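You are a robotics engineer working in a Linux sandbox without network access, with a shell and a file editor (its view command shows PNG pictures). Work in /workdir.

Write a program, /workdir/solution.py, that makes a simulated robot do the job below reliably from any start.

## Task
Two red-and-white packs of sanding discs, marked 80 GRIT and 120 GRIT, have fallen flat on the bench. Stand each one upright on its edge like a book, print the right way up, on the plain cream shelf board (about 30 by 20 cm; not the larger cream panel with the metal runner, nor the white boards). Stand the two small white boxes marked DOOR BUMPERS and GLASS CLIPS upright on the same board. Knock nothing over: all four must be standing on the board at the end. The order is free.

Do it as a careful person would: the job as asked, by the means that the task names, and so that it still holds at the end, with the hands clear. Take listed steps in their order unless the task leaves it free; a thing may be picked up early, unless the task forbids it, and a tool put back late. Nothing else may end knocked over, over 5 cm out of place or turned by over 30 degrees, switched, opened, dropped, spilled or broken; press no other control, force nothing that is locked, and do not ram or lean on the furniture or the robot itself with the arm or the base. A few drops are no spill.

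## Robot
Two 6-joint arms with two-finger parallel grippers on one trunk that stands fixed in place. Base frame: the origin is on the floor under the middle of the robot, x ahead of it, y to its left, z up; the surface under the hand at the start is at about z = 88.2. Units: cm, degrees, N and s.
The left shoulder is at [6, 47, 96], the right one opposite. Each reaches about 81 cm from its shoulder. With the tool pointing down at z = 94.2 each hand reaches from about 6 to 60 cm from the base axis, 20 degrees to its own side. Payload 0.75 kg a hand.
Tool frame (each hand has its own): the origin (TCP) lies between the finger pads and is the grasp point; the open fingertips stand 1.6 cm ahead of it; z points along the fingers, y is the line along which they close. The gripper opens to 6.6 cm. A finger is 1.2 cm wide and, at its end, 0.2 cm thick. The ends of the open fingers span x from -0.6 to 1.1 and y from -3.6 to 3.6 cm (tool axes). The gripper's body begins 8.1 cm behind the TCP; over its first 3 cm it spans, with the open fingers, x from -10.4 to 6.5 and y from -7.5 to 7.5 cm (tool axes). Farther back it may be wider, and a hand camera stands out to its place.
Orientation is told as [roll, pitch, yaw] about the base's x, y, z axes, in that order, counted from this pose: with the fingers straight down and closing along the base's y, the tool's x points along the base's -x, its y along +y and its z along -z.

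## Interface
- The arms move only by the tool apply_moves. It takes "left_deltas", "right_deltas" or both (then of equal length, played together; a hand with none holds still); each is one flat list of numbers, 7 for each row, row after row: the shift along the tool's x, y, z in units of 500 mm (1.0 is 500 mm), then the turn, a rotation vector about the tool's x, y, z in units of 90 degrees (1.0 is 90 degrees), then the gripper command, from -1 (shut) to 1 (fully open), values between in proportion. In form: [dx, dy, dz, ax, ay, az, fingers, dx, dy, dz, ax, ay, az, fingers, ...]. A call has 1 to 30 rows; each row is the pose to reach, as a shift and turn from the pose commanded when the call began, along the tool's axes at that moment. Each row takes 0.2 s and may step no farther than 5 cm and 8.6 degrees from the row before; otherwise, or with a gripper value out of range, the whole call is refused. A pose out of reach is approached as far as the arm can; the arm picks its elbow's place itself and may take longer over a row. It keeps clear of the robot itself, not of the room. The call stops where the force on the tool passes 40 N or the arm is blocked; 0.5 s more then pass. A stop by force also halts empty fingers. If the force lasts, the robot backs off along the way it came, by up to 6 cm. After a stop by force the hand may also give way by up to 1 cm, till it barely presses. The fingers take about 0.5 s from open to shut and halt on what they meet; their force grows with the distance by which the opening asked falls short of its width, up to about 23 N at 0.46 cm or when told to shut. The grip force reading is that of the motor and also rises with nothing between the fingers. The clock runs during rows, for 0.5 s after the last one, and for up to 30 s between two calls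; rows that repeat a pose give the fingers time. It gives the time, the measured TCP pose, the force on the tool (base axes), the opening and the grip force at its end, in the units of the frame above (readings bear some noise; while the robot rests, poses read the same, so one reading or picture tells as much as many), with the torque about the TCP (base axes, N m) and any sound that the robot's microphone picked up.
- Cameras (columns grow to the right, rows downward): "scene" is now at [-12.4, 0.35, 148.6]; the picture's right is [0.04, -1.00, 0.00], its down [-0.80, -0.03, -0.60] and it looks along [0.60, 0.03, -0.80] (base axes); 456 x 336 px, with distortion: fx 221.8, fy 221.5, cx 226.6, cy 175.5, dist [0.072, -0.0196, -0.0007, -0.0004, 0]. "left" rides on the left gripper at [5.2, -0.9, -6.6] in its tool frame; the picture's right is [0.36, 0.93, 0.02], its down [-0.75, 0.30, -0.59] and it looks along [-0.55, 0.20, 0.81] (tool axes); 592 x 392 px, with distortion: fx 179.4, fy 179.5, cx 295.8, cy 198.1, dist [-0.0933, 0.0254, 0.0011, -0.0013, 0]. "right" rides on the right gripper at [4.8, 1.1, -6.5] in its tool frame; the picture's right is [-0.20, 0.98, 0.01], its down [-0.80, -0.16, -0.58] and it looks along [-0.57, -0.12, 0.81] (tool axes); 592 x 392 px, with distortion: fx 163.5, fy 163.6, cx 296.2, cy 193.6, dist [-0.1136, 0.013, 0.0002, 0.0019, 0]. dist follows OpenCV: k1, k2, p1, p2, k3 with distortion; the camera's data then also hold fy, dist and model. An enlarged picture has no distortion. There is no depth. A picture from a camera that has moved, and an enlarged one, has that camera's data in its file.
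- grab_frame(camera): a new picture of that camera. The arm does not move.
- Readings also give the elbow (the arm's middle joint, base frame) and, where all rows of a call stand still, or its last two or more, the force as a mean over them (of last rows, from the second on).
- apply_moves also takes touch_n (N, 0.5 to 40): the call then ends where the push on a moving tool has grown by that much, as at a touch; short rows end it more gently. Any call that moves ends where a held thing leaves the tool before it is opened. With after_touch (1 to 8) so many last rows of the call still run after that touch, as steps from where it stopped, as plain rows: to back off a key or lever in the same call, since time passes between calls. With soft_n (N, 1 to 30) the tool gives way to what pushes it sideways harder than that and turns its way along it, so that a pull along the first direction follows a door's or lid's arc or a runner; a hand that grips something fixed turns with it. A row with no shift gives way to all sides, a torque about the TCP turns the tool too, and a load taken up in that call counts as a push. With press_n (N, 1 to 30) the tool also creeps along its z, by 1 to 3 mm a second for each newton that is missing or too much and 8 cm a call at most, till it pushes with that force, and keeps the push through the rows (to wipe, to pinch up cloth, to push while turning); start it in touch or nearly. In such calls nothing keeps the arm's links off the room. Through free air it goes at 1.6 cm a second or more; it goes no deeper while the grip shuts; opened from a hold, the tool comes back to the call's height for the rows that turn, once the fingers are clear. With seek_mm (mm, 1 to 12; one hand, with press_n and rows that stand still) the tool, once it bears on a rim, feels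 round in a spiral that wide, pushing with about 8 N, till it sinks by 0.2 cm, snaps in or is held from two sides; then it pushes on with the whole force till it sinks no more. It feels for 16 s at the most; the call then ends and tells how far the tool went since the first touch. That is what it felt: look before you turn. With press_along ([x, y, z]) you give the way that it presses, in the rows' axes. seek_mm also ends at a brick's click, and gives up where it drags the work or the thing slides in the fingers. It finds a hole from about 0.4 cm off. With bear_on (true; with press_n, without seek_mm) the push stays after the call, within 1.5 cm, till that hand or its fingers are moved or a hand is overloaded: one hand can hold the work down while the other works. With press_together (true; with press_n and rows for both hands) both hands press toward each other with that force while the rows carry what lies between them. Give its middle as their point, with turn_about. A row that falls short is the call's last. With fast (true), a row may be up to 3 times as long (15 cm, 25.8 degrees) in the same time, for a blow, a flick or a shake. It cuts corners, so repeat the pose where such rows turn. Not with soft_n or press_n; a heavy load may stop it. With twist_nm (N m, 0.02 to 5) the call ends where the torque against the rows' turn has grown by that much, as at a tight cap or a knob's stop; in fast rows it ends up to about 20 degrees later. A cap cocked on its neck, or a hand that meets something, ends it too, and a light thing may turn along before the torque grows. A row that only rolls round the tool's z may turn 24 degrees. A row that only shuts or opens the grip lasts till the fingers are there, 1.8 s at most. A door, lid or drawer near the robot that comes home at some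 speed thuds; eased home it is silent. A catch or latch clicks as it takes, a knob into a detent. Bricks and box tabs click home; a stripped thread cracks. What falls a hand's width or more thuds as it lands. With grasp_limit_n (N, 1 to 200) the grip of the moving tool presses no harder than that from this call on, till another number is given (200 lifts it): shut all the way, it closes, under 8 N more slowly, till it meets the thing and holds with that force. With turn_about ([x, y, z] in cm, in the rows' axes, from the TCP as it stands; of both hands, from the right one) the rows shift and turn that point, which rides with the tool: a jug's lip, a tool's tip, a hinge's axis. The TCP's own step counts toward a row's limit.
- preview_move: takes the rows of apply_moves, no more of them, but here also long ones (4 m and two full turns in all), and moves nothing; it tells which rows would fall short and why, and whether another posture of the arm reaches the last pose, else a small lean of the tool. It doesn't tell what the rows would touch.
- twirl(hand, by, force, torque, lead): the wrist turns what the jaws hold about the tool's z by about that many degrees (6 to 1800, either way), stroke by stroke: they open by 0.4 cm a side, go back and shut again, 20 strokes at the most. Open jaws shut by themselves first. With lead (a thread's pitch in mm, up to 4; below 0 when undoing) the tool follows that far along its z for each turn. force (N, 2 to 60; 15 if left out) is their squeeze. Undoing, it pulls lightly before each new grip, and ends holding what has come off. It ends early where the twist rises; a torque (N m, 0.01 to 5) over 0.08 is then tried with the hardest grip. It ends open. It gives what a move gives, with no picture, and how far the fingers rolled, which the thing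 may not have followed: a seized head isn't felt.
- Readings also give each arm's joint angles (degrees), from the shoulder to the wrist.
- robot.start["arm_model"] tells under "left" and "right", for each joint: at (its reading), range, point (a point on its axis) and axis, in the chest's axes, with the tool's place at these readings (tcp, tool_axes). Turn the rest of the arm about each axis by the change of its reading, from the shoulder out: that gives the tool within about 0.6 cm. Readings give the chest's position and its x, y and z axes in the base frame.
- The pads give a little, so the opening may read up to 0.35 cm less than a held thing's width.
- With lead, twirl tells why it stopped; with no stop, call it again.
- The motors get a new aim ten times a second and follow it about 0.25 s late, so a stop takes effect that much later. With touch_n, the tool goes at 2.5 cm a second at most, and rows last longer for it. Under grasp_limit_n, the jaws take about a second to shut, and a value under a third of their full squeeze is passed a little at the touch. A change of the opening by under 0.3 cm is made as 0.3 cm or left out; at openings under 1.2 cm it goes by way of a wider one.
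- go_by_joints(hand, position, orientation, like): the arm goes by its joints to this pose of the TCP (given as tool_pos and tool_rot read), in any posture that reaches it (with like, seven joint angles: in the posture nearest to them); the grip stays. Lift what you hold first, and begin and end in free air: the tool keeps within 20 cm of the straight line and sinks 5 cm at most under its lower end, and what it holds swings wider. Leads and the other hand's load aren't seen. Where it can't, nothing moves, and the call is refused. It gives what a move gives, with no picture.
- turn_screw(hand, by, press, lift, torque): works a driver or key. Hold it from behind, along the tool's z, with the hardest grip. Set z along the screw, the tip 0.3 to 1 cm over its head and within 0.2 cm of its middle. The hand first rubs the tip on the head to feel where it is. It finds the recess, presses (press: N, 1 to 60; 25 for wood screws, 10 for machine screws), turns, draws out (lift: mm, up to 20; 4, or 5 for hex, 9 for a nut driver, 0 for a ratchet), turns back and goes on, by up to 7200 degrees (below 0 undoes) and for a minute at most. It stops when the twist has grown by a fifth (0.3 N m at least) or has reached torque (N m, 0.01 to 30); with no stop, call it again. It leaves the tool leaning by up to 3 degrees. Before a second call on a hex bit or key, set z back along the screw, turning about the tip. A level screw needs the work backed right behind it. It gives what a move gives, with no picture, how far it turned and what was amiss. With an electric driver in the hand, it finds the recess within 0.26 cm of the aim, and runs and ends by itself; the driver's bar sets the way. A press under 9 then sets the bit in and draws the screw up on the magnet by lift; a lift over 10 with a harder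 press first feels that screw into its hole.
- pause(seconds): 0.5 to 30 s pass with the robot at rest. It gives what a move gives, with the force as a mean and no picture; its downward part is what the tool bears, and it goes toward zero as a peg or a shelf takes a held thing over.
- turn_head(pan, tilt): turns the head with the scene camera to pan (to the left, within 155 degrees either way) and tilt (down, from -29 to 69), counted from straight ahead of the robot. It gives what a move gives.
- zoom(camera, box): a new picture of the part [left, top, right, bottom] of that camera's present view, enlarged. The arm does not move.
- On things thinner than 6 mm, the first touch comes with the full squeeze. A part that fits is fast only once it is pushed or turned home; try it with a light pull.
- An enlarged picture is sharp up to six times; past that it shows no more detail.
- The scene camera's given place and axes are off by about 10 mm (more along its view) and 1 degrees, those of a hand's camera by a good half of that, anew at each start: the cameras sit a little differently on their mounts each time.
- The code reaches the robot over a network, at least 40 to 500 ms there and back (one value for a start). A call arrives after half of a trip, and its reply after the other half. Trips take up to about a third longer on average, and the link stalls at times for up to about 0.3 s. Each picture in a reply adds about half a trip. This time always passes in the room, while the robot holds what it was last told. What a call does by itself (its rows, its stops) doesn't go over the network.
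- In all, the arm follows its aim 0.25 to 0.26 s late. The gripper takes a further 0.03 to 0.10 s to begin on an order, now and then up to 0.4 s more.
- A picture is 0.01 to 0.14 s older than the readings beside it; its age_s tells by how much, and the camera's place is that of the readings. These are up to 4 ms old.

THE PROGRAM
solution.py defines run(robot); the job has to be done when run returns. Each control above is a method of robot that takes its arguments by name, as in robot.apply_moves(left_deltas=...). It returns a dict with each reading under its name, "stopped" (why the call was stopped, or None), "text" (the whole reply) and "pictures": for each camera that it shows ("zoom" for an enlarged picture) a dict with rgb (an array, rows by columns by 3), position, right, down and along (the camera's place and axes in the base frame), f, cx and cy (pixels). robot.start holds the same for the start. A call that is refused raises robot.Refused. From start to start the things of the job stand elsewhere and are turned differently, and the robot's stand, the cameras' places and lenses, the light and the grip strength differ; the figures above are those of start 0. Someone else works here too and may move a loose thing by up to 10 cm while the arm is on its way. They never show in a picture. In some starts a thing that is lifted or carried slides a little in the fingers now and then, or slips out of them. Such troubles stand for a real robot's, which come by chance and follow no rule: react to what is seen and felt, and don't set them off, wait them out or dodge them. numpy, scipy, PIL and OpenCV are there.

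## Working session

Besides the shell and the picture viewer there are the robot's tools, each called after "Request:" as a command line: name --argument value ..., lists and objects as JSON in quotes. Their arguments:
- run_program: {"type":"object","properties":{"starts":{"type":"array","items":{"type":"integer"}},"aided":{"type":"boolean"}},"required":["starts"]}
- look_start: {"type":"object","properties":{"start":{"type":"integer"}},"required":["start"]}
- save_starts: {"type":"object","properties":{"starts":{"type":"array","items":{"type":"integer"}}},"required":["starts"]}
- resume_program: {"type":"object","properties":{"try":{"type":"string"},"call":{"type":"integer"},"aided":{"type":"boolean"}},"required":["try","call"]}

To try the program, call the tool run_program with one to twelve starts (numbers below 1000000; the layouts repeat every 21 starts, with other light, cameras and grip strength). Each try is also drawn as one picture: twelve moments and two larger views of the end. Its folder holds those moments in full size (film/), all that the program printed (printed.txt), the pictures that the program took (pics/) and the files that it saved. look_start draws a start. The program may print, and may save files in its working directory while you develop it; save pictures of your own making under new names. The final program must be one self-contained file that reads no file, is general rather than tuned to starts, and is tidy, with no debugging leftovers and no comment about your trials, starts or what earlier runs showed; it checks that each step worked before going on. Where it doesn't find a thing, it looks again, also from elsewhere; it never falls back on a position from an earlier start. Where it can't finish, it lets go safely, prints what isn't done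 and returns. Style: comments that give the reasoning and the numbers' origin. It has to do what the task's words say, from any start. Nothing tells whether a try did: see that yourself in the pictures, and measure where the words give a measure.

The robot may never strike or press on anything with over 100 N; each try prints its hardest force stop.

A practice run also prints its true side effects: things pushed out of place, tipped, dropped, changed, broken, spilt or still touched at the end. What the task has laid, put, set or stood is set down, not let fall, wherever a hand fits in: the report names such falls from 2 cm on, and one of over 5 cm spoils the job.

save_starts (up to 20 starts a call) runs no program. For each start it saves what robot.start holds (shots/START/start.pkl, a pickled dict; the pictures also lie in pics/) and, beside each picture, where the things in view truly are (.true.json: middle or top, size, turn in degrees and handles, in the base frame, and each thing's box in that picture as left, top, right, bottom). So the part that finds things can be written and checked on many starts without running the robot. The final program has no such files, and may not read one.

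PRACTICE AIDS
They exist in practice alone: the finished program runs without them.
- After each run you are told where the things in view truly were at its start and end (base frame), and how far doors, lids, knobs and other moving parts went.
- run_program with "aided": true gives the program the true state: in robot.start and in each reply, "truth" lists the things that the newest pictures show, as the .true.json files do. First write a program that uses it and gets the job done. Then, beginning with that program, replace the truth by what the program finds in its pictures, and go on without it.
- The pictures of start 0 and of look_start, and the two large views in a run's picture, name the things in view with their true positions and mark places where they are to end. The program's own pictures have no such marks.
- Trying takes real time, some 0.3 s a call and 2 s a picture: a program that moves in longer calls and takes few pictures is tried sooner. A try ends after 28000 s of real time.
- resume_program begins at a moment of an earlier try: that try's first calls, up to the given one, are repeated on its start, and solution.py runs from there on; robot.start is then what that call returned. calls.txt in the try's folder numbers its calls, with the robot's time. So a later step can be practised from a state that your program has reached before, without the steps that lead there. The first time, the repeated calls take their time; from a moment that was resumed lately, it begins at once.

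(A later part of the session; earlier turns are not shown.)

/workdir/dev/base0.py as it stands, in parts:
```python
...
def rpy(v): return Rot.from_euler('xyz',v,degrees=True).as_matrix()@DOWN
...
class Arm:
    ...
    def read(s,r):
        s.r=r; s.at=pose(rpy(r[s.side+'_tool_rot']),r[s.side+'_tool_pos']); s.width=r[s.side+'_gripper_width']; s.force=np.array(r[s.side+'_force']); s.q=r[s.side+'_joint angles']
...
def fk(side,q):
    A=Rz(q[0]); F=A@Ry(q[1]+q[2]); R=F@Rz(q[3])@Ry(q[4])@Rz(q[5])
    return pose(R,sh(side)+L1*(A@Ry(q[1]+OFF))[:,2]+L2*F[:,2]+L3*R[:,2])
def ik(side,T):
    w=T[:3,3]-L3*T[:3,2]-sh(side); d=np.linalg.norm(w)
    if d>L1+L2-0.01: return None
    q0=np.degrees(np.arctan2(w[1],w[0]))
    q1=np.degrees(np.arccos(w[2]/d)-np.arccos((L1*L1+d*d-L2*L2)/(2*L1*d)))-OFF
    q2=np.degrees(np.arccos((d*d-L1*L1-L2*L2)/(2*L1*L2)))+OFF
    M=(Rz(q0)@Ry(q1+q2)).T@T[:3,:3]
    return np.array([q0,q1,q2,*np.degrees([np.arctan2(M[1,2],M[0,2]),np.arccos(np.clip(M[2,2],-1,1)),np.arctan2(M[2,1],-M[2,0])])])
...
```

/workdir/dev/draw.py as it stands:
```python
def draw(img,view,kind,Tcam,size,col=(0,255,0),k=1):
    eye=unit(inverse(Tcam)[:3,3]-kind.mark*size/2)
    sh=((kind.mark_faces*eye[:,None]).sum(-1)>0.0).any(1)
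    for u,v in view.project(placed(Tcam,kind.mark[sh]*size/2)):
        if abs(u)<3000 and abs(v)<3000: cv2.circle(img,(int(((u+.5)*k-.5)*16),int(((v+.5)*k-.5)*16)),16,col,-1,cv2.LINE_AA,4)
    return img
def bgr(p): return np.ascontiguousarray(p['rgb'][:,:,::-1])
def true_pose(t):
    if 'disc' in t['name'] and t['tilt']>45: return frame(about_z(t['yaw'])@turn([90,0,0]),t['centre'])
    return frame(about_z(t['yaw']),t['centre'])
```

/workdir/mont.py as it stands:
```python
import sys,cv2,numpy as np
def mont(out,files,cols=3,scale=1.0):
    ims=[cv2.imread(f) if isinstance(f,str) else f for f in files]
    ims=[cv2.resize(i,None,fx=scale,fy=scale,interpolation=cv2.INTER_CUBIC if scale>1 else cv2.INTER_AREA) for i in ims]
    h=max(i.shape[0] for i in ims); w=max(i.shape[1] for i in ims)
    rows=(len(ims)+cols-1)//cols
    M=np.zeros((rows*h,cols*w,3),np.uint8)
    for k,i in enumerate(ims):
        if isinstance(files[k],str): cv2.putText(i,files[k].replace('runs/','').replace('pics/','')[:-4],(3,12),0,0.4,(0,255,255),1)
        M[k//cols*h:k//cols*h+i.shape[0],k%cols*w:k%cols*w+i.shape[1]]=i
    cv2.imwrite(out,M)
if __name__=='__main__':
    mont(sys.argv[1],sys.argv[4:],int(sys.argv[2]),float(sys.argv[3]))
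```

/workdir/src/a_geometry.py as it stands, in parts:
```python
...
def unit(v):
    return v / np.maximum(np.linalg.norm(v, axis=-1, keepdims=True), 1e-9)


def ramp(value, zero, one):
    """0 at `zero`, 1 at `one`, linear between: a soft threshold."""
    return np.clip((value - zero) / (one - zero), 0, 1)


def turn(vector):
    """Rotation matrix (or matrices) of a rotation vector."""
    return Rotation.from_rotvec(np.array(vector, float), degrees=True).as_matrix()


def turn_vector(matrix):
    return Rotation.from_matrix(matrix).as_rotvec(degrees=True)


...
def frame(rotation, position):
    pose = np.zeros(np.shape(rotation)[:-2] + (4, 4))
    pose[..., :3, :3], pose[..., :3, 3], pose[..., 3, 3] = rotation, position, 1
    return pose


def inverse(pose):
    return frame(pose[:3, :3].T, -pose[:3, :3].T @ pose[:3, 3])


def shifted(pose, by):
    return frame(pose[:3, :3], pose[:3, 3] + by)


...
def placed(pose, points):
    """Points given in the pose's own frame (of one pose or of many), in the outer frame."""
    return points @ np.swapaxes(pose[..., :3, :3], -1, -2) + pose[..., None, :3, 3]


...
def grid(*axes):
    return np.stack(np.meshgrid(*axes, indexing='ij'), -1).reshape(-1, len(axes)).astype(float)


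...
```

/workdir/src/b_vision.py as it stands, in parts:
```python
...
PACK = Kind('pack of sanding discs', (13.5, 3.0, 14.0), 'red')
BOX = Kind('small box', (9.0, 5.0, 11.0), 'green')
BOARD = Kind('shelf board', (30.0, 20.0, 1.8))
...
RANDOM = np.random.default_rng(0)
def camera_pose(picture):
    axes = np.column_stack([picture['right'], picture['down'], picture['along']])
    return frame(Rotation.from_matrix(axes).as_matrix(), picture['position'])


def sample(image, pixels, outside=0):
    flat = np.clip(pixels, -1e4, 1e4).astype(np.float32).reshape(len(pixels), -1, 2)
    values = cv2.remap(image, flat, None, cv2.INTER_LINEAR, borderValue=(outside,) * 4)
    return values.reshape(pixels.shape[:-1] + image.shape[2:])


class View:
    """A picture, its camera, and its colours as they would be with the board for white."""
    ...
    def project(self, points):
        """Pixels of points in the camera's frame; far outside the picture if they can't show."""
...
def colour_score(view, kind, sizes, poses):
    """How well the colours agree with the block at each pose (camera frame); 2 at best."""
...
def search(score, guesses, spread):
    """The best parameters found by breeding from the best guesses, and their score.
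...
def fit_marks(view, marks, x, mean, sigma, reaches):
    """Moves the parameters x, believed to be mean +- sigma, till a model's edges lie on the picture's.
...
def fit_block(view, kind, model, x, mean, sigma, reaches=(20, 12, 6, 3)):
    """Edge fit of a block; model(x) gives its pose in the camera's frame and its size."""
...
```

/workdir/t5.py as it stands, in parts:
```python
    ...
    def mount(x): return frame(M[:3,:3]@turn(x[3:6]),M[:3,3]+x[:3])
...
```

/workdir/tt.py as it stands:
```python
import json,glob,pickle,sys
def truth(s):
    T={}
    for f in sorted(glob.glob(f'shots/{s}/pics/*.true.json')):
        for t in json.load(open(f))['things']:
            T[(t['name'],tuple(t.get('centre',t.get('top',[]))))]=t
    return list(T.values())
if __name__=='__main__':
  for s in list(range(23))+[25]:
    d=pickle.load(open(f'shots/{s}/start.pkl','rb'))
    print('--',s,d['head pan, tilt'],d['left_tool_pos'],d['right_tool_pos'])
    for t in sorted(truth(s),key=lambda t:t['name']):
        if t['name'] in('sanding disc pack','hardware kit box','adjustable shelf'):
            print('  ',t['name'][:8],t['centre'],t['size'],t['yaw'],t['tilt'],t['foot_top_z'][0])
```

View /workdir/v/a.png

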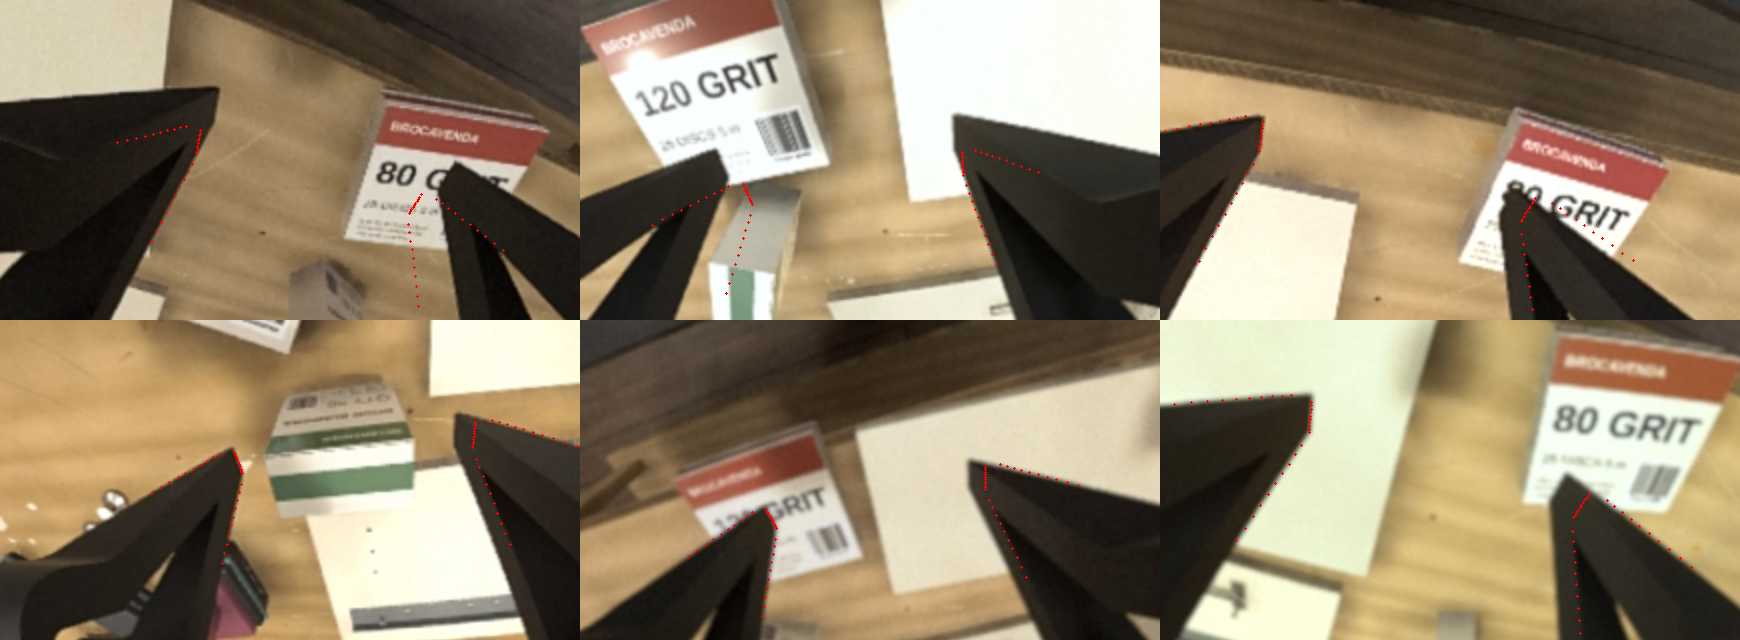

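```bash
cd /workdir; cat >> src/b_vision.py <<'E'
def best_of(tries, attempt, enough=0.9):
    """The best result of a few attempts, each giving (result, support)."""
    best = attempt()
    for _ in range(tries - 1):
        if best[1] >= enough:
            break
        best = max(best, attempt(), key=lambda found: found[1])
    return best


# The outline of a fingertip as the hand's camera sees it: outer edge, end and inner edge, in tool
# axes with y counted from the pad. Fitted once to pictures of the gripper.
FINGER_OUTLINE = np.array([[[1.60, 1.17, -1.4], [0.85, 0.27, 1.6]],
                           [[0.85, 0.04, 1.6], [-0.11, 0.04, 1.6]],
                           [[-0.11, 0.04, 1.6], [-1.12, 0.30, -1.4]]])
MIRROR = np.array([1, -1, 1])


def fit_mount(view, mount, opening):
    """The hand camera's true pose in the tool's frame, from where it sees the open fingertips."""
    ends = FINGER_OUTLINE + opening / 2 * Y
    way = np.tile(ends[:, 1] - ends[:, 0], (10, 1))
    points = np.linspace(ends[:, 0], ends[:, 1], 12)[1:-1].reshape(-1, 3)
    points, way = np.vstack([points, points * MIRROR]), np.vstack([way, -way * MIRROR])

    def moved(x):
        return frame(mount[:3, :3] @ turn(x[3:]), mount[:3, 3] + x[:3])

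    def locate(x, by=0):
        return view.project(placed(inverse(moved(x)), points + by))

    def dark_inside(inner, outer):
        dark = sample(view.light, inner)
        return ramp(dark, -0.9, -1.3) * ramp(sample(view.light, outer) - dark, 0.2, 0.7)

    def marks(x):
        return locate, unit(locate(x, 0.01 * way) - locate(x))[:, ::-1] * (-1, 1), dark_inside

    sigma = np.array([0.5, 0.5, 0.6, 0.4, 0.4, 0.4])    # as much as a hand's camera may be off
    x, support = best_of(12, lambda: fit_marks(view, marks, RANDOM.normal(size=6) * sigma,
                                               np.zeros(6), sigma, (24, 12, 6, 3)))
    return moved(x), support


def hide_fingers(view, mount, opening):
    """Marks what the fingers cover in a hand's picture."""
    ends = FINGER_OUTLINE + opening / 2 * Y
    for side in (np.ones(3), MIRROR):
        (outer, a), _, (b, inner) = view.project(placed(inverse(mount), ends * side))
        wedge = np.array([a + 8 * (outer - a), a, b, b + 8 * (inner - b)])
        cv2.fillPoly(view.clear, [np.rint(wedge).astype(np.int32)], 0)


def fit_from_hand(view, mount, kind, size, expected, shift_cm, turn_deg):
    """A block's pose in the tool's frame, sought round the expected one, and the fit's support."""
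    sigma = np.array([shift_cm] * 3 + [turn_deg] * 3)

    def seen(x):
        return inverse(mount) @ frame(turn(x[..., 3:]), x[..., :3]) @ expected

    def score(xs):
        return colour_score(view, kind, size, seen(xs)) - 0.02 * ((xs / sigma) ** 2).sum(1)

    def attempt():
        rough, _ = search(score, RANDOM.normal(size=(1500, 6)) * sigma, 0.35 * sigma)
        x, support = fit_block(view, kind, lambda x: (seen(x), size), rough, np.zeros(6), sigma)
        looks_right = colour_score(view, kind, size, seen(x)[None])[0] > (0.9 if kind.ink else 0.3)
        return mount @ seen(x), support * looks_right

    return best_of(4, attempt, 0.8)


E
cat > t6.py <<'E'
for f in ('src/a_geometry.py','src/b_vision.py','dev/draw.py'): exec(open(f).read())
import pickle,time
from mont import mont
from tt import truth
np.set_printoptions(precision=1,suppress=True,linewidth=200,sign=' ',floatmode='fixed')
DOWN=np.diag([-1.,1,-1]); ims=[]
for s in range(10):
    d=pickle.load(open(f'shots/{s}/start.pkl','rb')); L=pickle.load(open(f'runs/008_start{s}/log.pkl','rb'))
    for side in ('left','right'):
        T=frame(Rotation.from_euler('xyz',d[side+'_tool_rot'],degrees=True).as_matrix()@DOWN,d[side+'_tool_pos']); p=d['pictures'][side]
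        v=View(p,camera_pose(p)); M0=inverse(T)@v.pose; M,q=fit_mount(v,M0,6.6); white=v.white
        out=f'{s}{side[0]} {q:.2f}'
        for e in L:
            if e['side']!=side: continue
            kind=BOX if 'box' in e['tag'] else PACK
            t=min([t for t in e['truth']+truth(s) if ('kit' if kind is BOX else 'disc') in t['name']],key=lambda t:np.linalg.norm(e['at'][:3,3]-t['centre']))
            v=View(e['pic'],e['at']@M,white); hide_fingers(v,M,e['width'])
            P,q=fit_from_hand(v,M,kind,np.array(t['size']),inverse(e['at'])@true_pose(t),1.3,4)
            tool=true_pose(t)@inverse(P)
            out+=f" |{q:.2f} {tool[:3,3]-e['at'][:3,3]}{turn_vector(tool[:3,:3]@e['at'][:3,:3].T)}"
            ims.append((q,draw(bgr(e['pic']),v,kind,inverse(M)@P,np.array(t['size']))))
        print(out)
ims.sort(key=lambda a:a[0]); mont('v/a.png',[i for q,i in ims[:9]],3,1)
E
time python3 t6.py
```

```text
0l 1.00 |0.98 [ 0.0 -0.3  0.1][ 0.8 -1.4  1.2] |0.97 [ 0.0 -0.2 -0.0][ 0.9 -1.5  1.2] |0.92 [-0.1 -0.3  0.1][-1.6 -0.9 -0.3] |0.82 [ 0.0 -0.3 -0.1][-1.0 -1.7 -0.2]
0r 1.00 |0.98 [-0.3  0.4  0.1][ 1.9 -1.0  3.2] |0.99 [-0.3  0.3 -0.0][ 2.4 -1.2  2.9] |0.91 [-0.6 -0.3 -0.4][-4.7  4.3 -1.4] |0.91 [-1.0 -0.5 -0.3][-3.8  4.7 -0.4]
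1l 1.00 |1.00 [ 0.3 -0.3 -0.1][ 1.8  0.0  2.1] |0.96 [ 0.2 -0.3 -0.1][ 2.0 -0.2  2.1] |0.87 [ 0.5 -0.5  0.5][-2.2 -3.2 -2.6] |0.00 [-1.0 -1.2 -1.6][-0.7  0.3 -0.8]
1r 1.00 |0.95 [-0.0 -0.6 -0.0][ 1.6  1.5  5.2] |0.96 [ 0.1 -0.4 -0.0][-0.4  2.8  5.1] |0.97 [ 0.7 -0.7  0.8][-7.1  2.1 -1.8] |0.90 [ 0.7 -0.1  1.0][-7.1  2.7 -2.3]
2l 0.90 |0.97 [-0.2  0.7 -0.3][-2.0  2.5  0.3] |0.89 [-0.3  0.7 -0.4][-2.2  2.1  0.5] |0.89 [-0.7  1.0 -0.8][-0.7  4.0  3.2] |0.91 [-0.6  1.8 -1.0][-1.2  2.9  2.4]
2r 1.00 |0.99 [ 0.1  0.1 -0.1][-3.6 -0.1 -1.2] |0.99 [ 0.2  0.1 -0.0][-4.0  0.7 -1.1] |0.96 [ 0.7  1.1  0.8][-0.9 -2.5  2.7] |0.90 [ 0.6  1.3  0.8][-0.8 -1.0  3.5]
3l 1.00 |0.99 [ 0.1 -0.1 -0.1][ 2.1 -0.6 -0.2] |0.98 [ 0.1 -0.1 -0.0][ 2.0 -0.6 -0.3] |0.91 [ 0.2 -0.4  0.6][ 0.8 -0.7 -2.0] |0.98 [-5.5  0.0  0.3][ 0.6 -1.1 -2.9]
3r 1.00 |0.91 [ 0.3  0.3  0.2][ 1.1  2.0 -0.3] |0.99 [ 0.1  0.2  0.0][ 0.7  1.6 -0.5] |0.90 [-0.2 -0.9 -0.3][ 0.0  1.7 -2.1] |0.89 [-0.2 -1.0 -0.4][-0.3  0.9 -2.9]
4l 1.00 |0.99 [ 0.2  0.3 -0.1][ 0.2  2.5  0.5] |1.00 [ 0.2  0.3 -0.1][ 0.6  2.6  0.6] |0.94 [ 0.6  0.0  0.4][ 3.2 -0.6  3.5] |0.97 [ 0.7  1.2  0.2][ 1.2 -2.2  1.9]
4r 1.00 |0.85 [-0.3 -0.0  0.0][ 1.8 -0.9 -0.4] |0.99 [-0.2  0.0 -0.0][ 1.8 -1.5 -0.7] |0.84 [-0.1  0.0  0.2][-0.9  1.6 -2.0] |0.88 [-0.3  0.6  0.3][-0.7  1.6 -2.9]
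5l 1.00 |0.98 [-0.2  0.1  0.0][ 1.0  1.8 -0.9] |0.87 [-0.2  0.1 -0.1][ 1.1  1.8 -1.0] |0.93 [-0.5 -0.5 -0.1][ 2.7  2.7  1.6] |0.95 [-0.2  1.1 -0.4][ 0.8  1.1 -1.0]
5r 1.00 |0.91 [ 0.3  0.4  0.0][-0.9 -0.1 -2.1] |1.00 [ 0.1  0.3 -0.1][-2.1 -0.7 -1.8] |0.94 [-0.6  0.5 -0.4][ 3.0  0.6  0.9] |0.92 [-0.7  0.4 -0.4][ 3.2  0.8  0.8]
6l 1.00 |0.95 [ 0.2 -0.4  0.3][ 0.9 -1.3 -3.4] |0.85 [ 0.1 -0.3  0.1][ 0.0 -1.2 -3.2] |0.91 [-0.1 -0.8 -0.3][ 3.3  2.6 -0.5] |0.96 [-0.2 -0.4 -0.4][ 2.5  2.2 -0.9]
6r 1.00 |0.95 [ 0.1 -0.5  0.1][ 2.0  1.0 -1.4] |0.94 [ 0.1 -0.3 -0.0][ 0.5  1.5 -1.5] |0.92 [ 0.4 -0.5  0.4][ 0.8 -0.1 -1.0] |0.85 [ 0.3 -0.4  0.4][ 0.9  0.4 -0.4]
7l 1.00 |0.97 [-0.4 -1.8  1.1][ 6.5 -3.4 -3.9] |0.94 [-0.4 -1.8  1.0][ 6.4 -3.4 -3.9] |0.94 [-0.1 -2.6  0.0][ 2.9 -0.3 -6.9] |0.89 [-0.3 -2.5 -0.3][ 2.4  1.7 -6.8]
7r 1.00 |0.94 [ 0.2  0.0  0.2][-0.9  1.5  7.1] |0.95 [ 0.1 -0.1 -0.1][-0.6  2.6  7.3] |0.97 [ 0.2 -0.5 -0.0][-6.9  5.3  0.0] |0.82 [-5.9  4.5  0.3][-6.2  6.6  2.2]
8l 1.00 |0.99 [ 0.1  0.1  0.2][ 1.0 -0.5  2.8] |0.99 [ 0.0  0.1  0.1][ 1.7 -0.3  2.7] |0.91 [ 0.5 -0.4  0.8][-1.0 -2.3 -1.1] |0.92 [ 0.5 -0.5  0.6][-0.9 -2.7 -1.0]
8r 1.00 |0.98 [-0.2 -0.0  0.0][-0.0 -1.4  0.6] |0.96 [-0.1 -0.0 -0.0][ 0.1 -1.8  0.4] |0.91 [ 0.1  0.3  0.4][-0.5  1.4  0.0] |0.85 [-0.2  0.9  0.6][-0.0  2.7  0.7]
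9l 1.00 |0.97 [ 0.1 -0.5  0.4][-0.8 -0.9 -1.1] |0.94 [-0.1 -0.5  0.2][-0.8 -0.9 -0.9] |0.95 [-0.2 -0.4 -0.3][-1.6  0.5 -1.0] |0.93 [-0.0  1.0 -0.6][-2.1 -0.1 -3.1]
9r 0.97 |0.99 [-0.1  0.6  0.0][ 2.2 -2.4 -1.0] |0.98 [-0.1  0.3  0.0][ 2.2 -2.4 -2.1] |0.92 [-0.5  0.3 -0.7][-1.0  3.0 -5.0] |0.93 [-0.3 -1.6 -1.1][ 2.1  1.6 -2.4]
real	0m6.880s
user	0m13.387s
sys	0m0.240s
```

View /workdir/v/a.png

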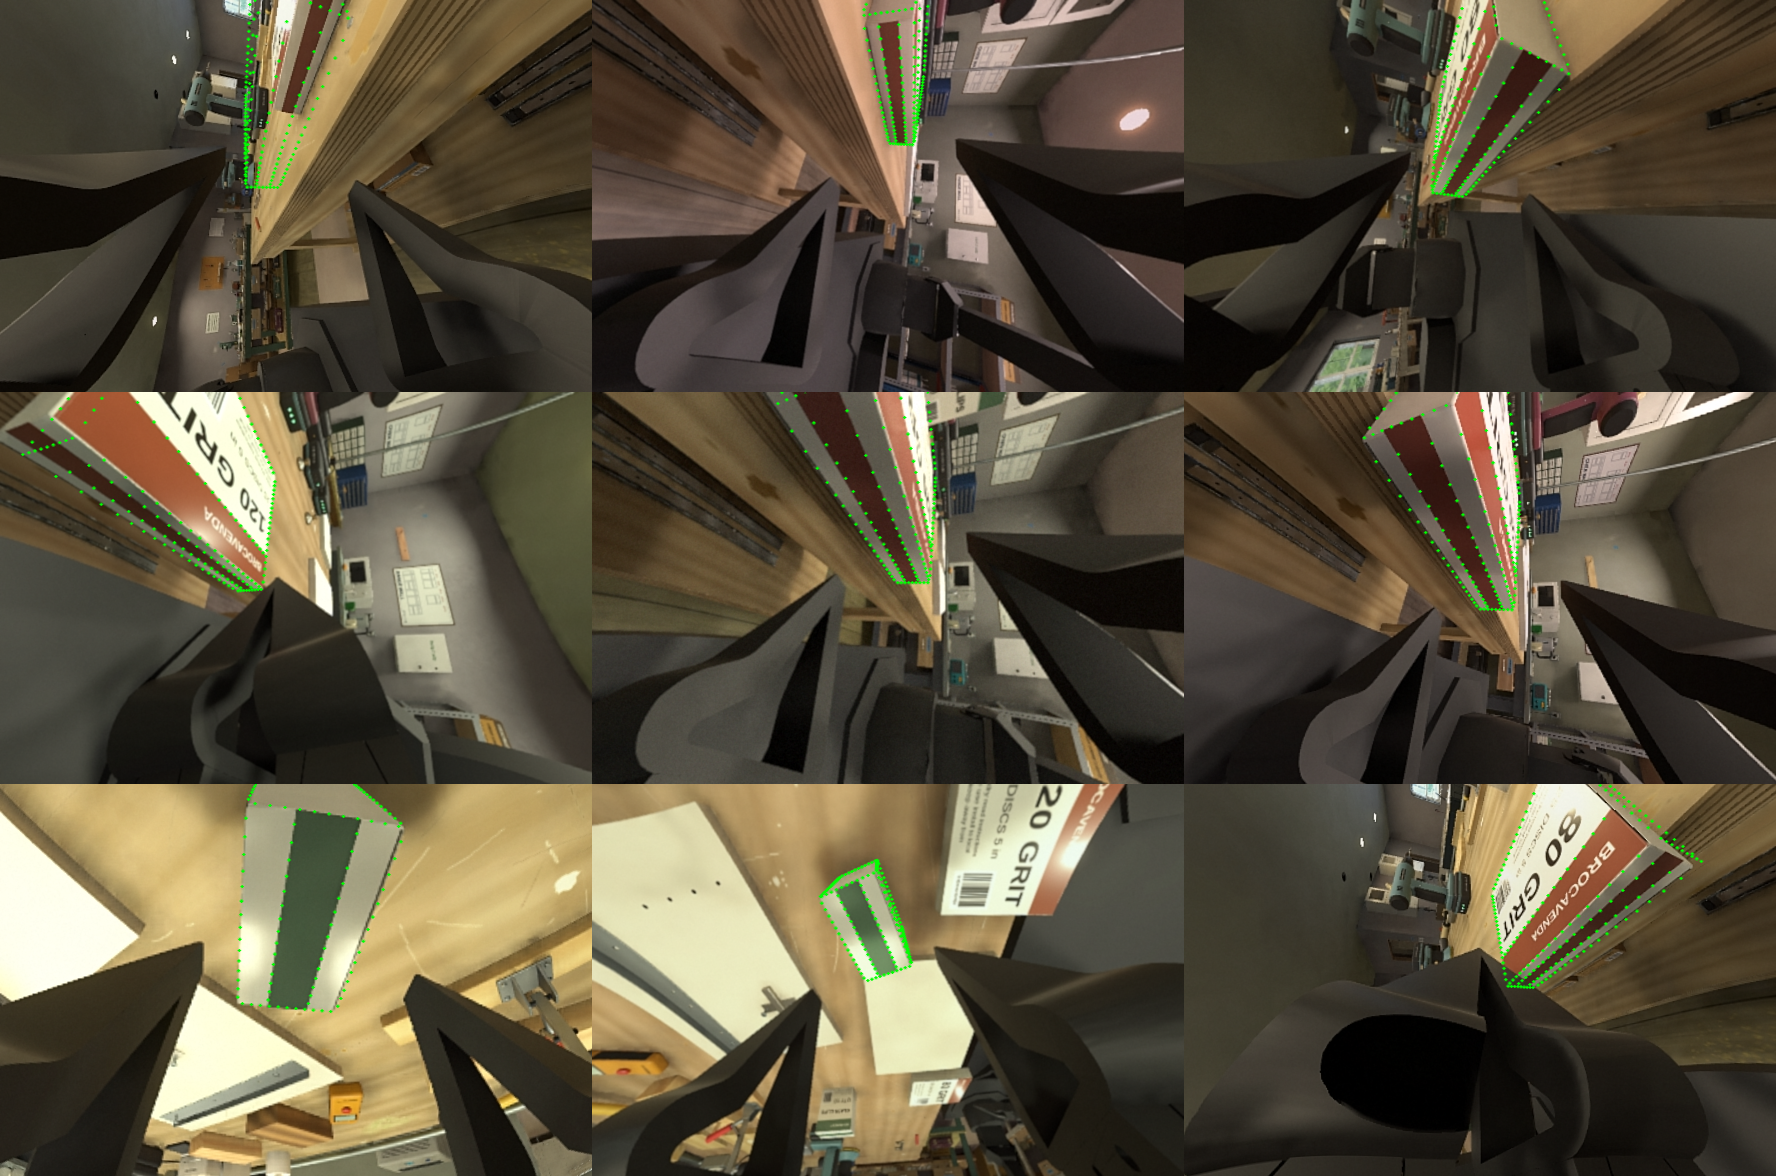

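```bash
cd /workdir; cat > t7.py <<'E'
exec(open('dev/base0.py').read())
for f in ('src/a_geometry.py','src/b_vision.py','dev/draw.py'): exec(open(f).read())
from tt import truth
from scipy.optimize import least_squares
np.set_printoptions(precision=1,suppress=True,linewidth=200,sign=' ',floatmode='fixed')
D=[];PV=[]
for s in range(10):
    d=pickle.load(open(f'shots/{s}/start.pkl','rb')); L=pickle.load(open(f'runs/008_start{s}/log.pkl','rb'))
    for side in ('left','right'):
        T=frame(rpy(d[side+'_tool_rot']),d[side+'_tool_pos']); p=d['pictures'][side]
        v=View(p,camera_pose(p)); M0=inverse(T)@v.pose; M,q=fit_mount(v,M0,6.6); white=v.white
        obs=[]; hide_fingers(v,M,6.6)
        t=[t for t in truth(s) if 'shelf' in t['name']][0]
        P,q=fit_from_hand(v,M,BOARD,BOARD.size,inverse(T)@true_pose(t),.7,4)
        if q>.7: obs.append((T,true_pose(t)@inverse(P)))
        q0=q
        for e in L:
            if e['side']!=side: continue
            kind=BOX if 'box' in e['tag'] else PACK
            t=min([t for t in e['truth']+truth(s) if ('kit' if kind is BOX else 'disc') in t['name']],key=lambda t:np.linalg.norm(e['at'][:3,3]-t['centre']))
            v=View(e['pic'],e['at']@M,white); hide_fingers(v,M,e['width'])
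            P,q=fit_from_hand(v,M,kind,np.array(t['size']),inverse(e['at'])@true_pose(t),1.3,4)
            if e['tag']!='pack_lo': obs.append((e['at'],true_pose(t)@inverse(P)))
            if q>.8: PV.append((e['tag'],v,inverse(M)@P,np.array(t['size'])))
        out=f'{s}{side[0]} {q0:.2f} {(obs[0][1]-obs[0][0])[:3,3]}'
        for mode in 'tb':
            def pred(x,A):
                q=ik(side,A); P=fk(side,q+x[:6])
                return P@frame(np.eye(3),x[6:]) if mode=='t' else shifted(P,x[6:])
            def res(x): return np.concatenate([np.r_[(pred(x,A)-B)[:3,3]/.2,turn_vector(pred(x,A)[:3,:3]@B[:3,:3].T)/.7] for A,B in obs]+[x/[1,1,1,3,3,3,2,2,2]])
            r=least_squares(res,np.zeros(9)); out+=f' |{mode} {r.cost:5.1f} {r.x}'
        print(out)
# rectified face profiles
for tag,face in (('pack_lo','top'),('box_lo','top'),('pack_hi','front')):
    prof=[]
    for tg,v,P,size in PV:
        if tg!=tag: continue
        t=np.linspace(-1.3,1.3,53)
        pts=grid(np.linspace(-.5,.5,11),t,(1,)) if face=='top' else grid(np.linspace(-.5,.5,11),(1,),np.linspace(.3,1.34,53))
        prof.append(np.median(sample(v.tint,v.project(placed(P,pts*size/2))).reshape(11,-1),0))
    print(tag,(np.median(prof,0)*100).astype(int))
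E
python3 t7.py
```

```text
0l 0.73 [-0.6 -0.8  0.4] |t  17.0 [-0.6  0.1  0.2  1.0 -0.8 -1.4  0.2 -0.2 -0.3] |b  13.3 [-0.2  0.5  0.5  1.2 -1.6 -1.3 -0.7 -0.2  0.8]
0r 0.99 [-0.1  0.6  0.5] |t  11.5 [-0.6  0.0  0.9  2.1 -1.6 -3.7  0.1  0.3 -0.7] |b   9.5 [-1.4  0.2  0.6  1.9 -1.7 -4.4 -0.8  0.4  0.6]
1l 0.94 [ 0.5  0.0 -0.2] |t   4.4 [-0.9 -0.1  0.1  2.9  0.2 -2.6 -0.3 -0.1  0.4] |b   4.0 [-1.1 -0.2  1.0  2.8 -0.2 -2.9  0.5 -0.1  0.2]
1r 0.73 [-0.0 -0.4  0.4] |t  11.3 [-1.4  0.2 -0.1  0.6  2.2 -6.5  0.1  0.6 -0.1] |b   7.8 [-0.5  0.3  0.1  0.9  2.3 -5.7  0.7  0.0  0.4]
2l 0.89 [-0.6 -0.2  0.4] |t   6.9 [ 0.8 -0.5  0.2 -3.8 -0.2  0.6 -0.0  0.3 -0.2] |b   3.3 [ 1.4 -0.4  0.0 -3.6 -0.7  0.9 -0.7 -0.0 -0.0]
2r 0.98 [ 0.7 -0.3 -0.1] |t   7.2 [ 1.0  0.4 -0.6 -3.3  1.0  0.7 -0.3  0.2  0.1] |b   3.8 [ 0.7 -0.3  0.7 -3.2  1.0  0.6  0.5  0.6  0.0]
3l 0.94 [ 0.3 -0.1 -0.0] |t   1.6 [-0.5  0.0  0.2  1.9 -0.0  0.4 -0.1 -0.3 -0.1] |b   2.0 [-0.5  0.1  0.7  1.9 -0.3  0.3  0.0 -0.2  0.4]
3r 0.95 [-0.1  0.0 -0.0] |t   4.4 [-0.5  0.0  0.1  1.8  0.3 -0.1 -0.3  0.0 -0.0] |b   4.4 [-0.2  0.5  0.1  1.9 -0.1  0.2  0.2 -0.3  0.4]
4l 0.96 [ 0.2  0.7 -0.3] |t  14.2 [ 1.3  0.6 -0.1 -0.8  1.4  0.7  0.2 -0.5 -0.3] |b   9.2 [ 1.1 -0.2  0.1 -0.8  2.4  0.6  0.4 -0.7 -0.2]
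4r 0.98 [ 0.0 -0.1  0.1] |t   8.7 [-0.5 -0.4 -0.0  0.9 -0.2 -0.3 -0.1  0.2  0.1] |b   7.7 [-1.1 -0.5  0.8  0.8 -0.9 -0.7 -0.4  0.5  0.2]
5l 0.91 [-0.3 -0.2  0.1] |t   8.9 [ 0.3  0.2 -0.8 -1.0  0.1  2.9  0.2  0.1 -0.2] |b   4.9 [ 0.8  0.0 -0.4 -0.8 -0.2  3.1 -0.6 -0.5 -0.1]
5r 0.89 [ 0.0  0.5  0.1] |t  10.7 [ 0.7  0.2  0.5 -0.6 -1.4  2.3 -0.1 -0.0 -0.4] |b  12.3 [ 0.5  0.6 -0.2 -0.6 -1.4  2.1 -0.3 -0.1  0.3]
6l 1.00 [-0.0 -0.4 -0.2] |t   6.5 [-0.3  0.2 -0.1  0.3 -1.1  3.3  0.1 -0.1 -0.2] |b   4.5 [ 0.3 -0.3  0.2  0.3 -0.9  3.8 -0.3 -0.5 -0.2]
6r 0.97 [ 0.3 -0.5  0.2] |t   7.7 [-0.8 -0.2 -0.4  0.8  1.0  0.6 -0.1  0.1  0.3] |b   6.5 [-0.2  0.2 -0.2  0.9  0.6  1.1  0.4 -0.4  0.2]
7l 0.91 [ 0.4 -0.5 -0.1] |t  11.7 [-1.8 -0.0  0.3  4.8 -2.1  2.7  0.2 -0.2 -0.3] |b   4.7 [-1.2 -0.4  0.7  4.9 -1.9  3.0 -0.5 -0.9 -0.1]
7r 0.96 [ 0.3 -0.4  0.2] |t  10.0 [-0.9  0.1  0.4  1.2  0.6 -7.9 -0.0  0.3 -0.4] |b   6.7 [-0.2  0.3 -0.0  1.4  1.1 -7.4  0.6 -0.1  0.3]
8l 0.88 [ 0.3  0.3  0.2] |t   3.4 [ 0.1  0.1  0.3  1.8  0.7 -1.8  0.3 -0.3 -0.4] |b   2.9 [-0.4  0.4  0.1  1.7  0.9 -2.3  0.2 -0.1  0.4]
8r 0.82 [ 0.2 -0.4  0.2] |t   9.6 [-0.0 -0.3 -0.3 -0.3  0.2 -1.1 -0.1  0.1  0.2] |b   9.6 [-0.4 -0.7  0.2 -0.4  0.1 -1.3 -0.1  0.3 -0.2]
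9l 0.85 [ 0.2 -0.3  0.1] |t   1.2 [-0.4 -0.0 -0.1  0.2 -1.0 -0.7 -0.1  0.1 -0.0] |b   1.4 [-0.2 -0.0 -0.1  0.3 -1.3 -0.6 -0.2  0.0  0.1]
9r 0.99 [-0.5  0.4 -0.1] |t  16.4 [-0.3 -0.9  1.6  2.2 -2.3  1.6  0.1  0.1 -0.0] |b  12.1 [-0.7 -0.9  1.1  2.1 -2.1  1.2 -0.4  0.1 -0.3]
pack_lo [  2   3   2   3   3   3   3   2   2   3   3   2   2   3   3   3   4   8  17  32  43  45  45  45  45  45  45  45  46  46  45  45  42  32  15   6   3   2   2   2   2   2   2   2   2   6  14  26  34
  35  33  28  22]
box_lo [  1   1   1   1   1   1   1   1   1   1   1   1   1   1   1   1   1   0  -6 -23 -27 -27 -27 -27 -28 -28 -28 -28 -28 -28 -28 -28 -28 -25  -8   0   1   1   1   1   1   1   1   1   1   2   1   1   1
   1   1   1   1]
pack_hi [  0   0   0   0   0   0   0   0   1   2   8  20  36  43  45  45  45  46  46  41  32  24  19  18  21  27  35  41  42  42  42  41  41  38  24   9   3   2   2   4  15  34  40  42  42  36  11   5   4
   2   1   2   2]
```

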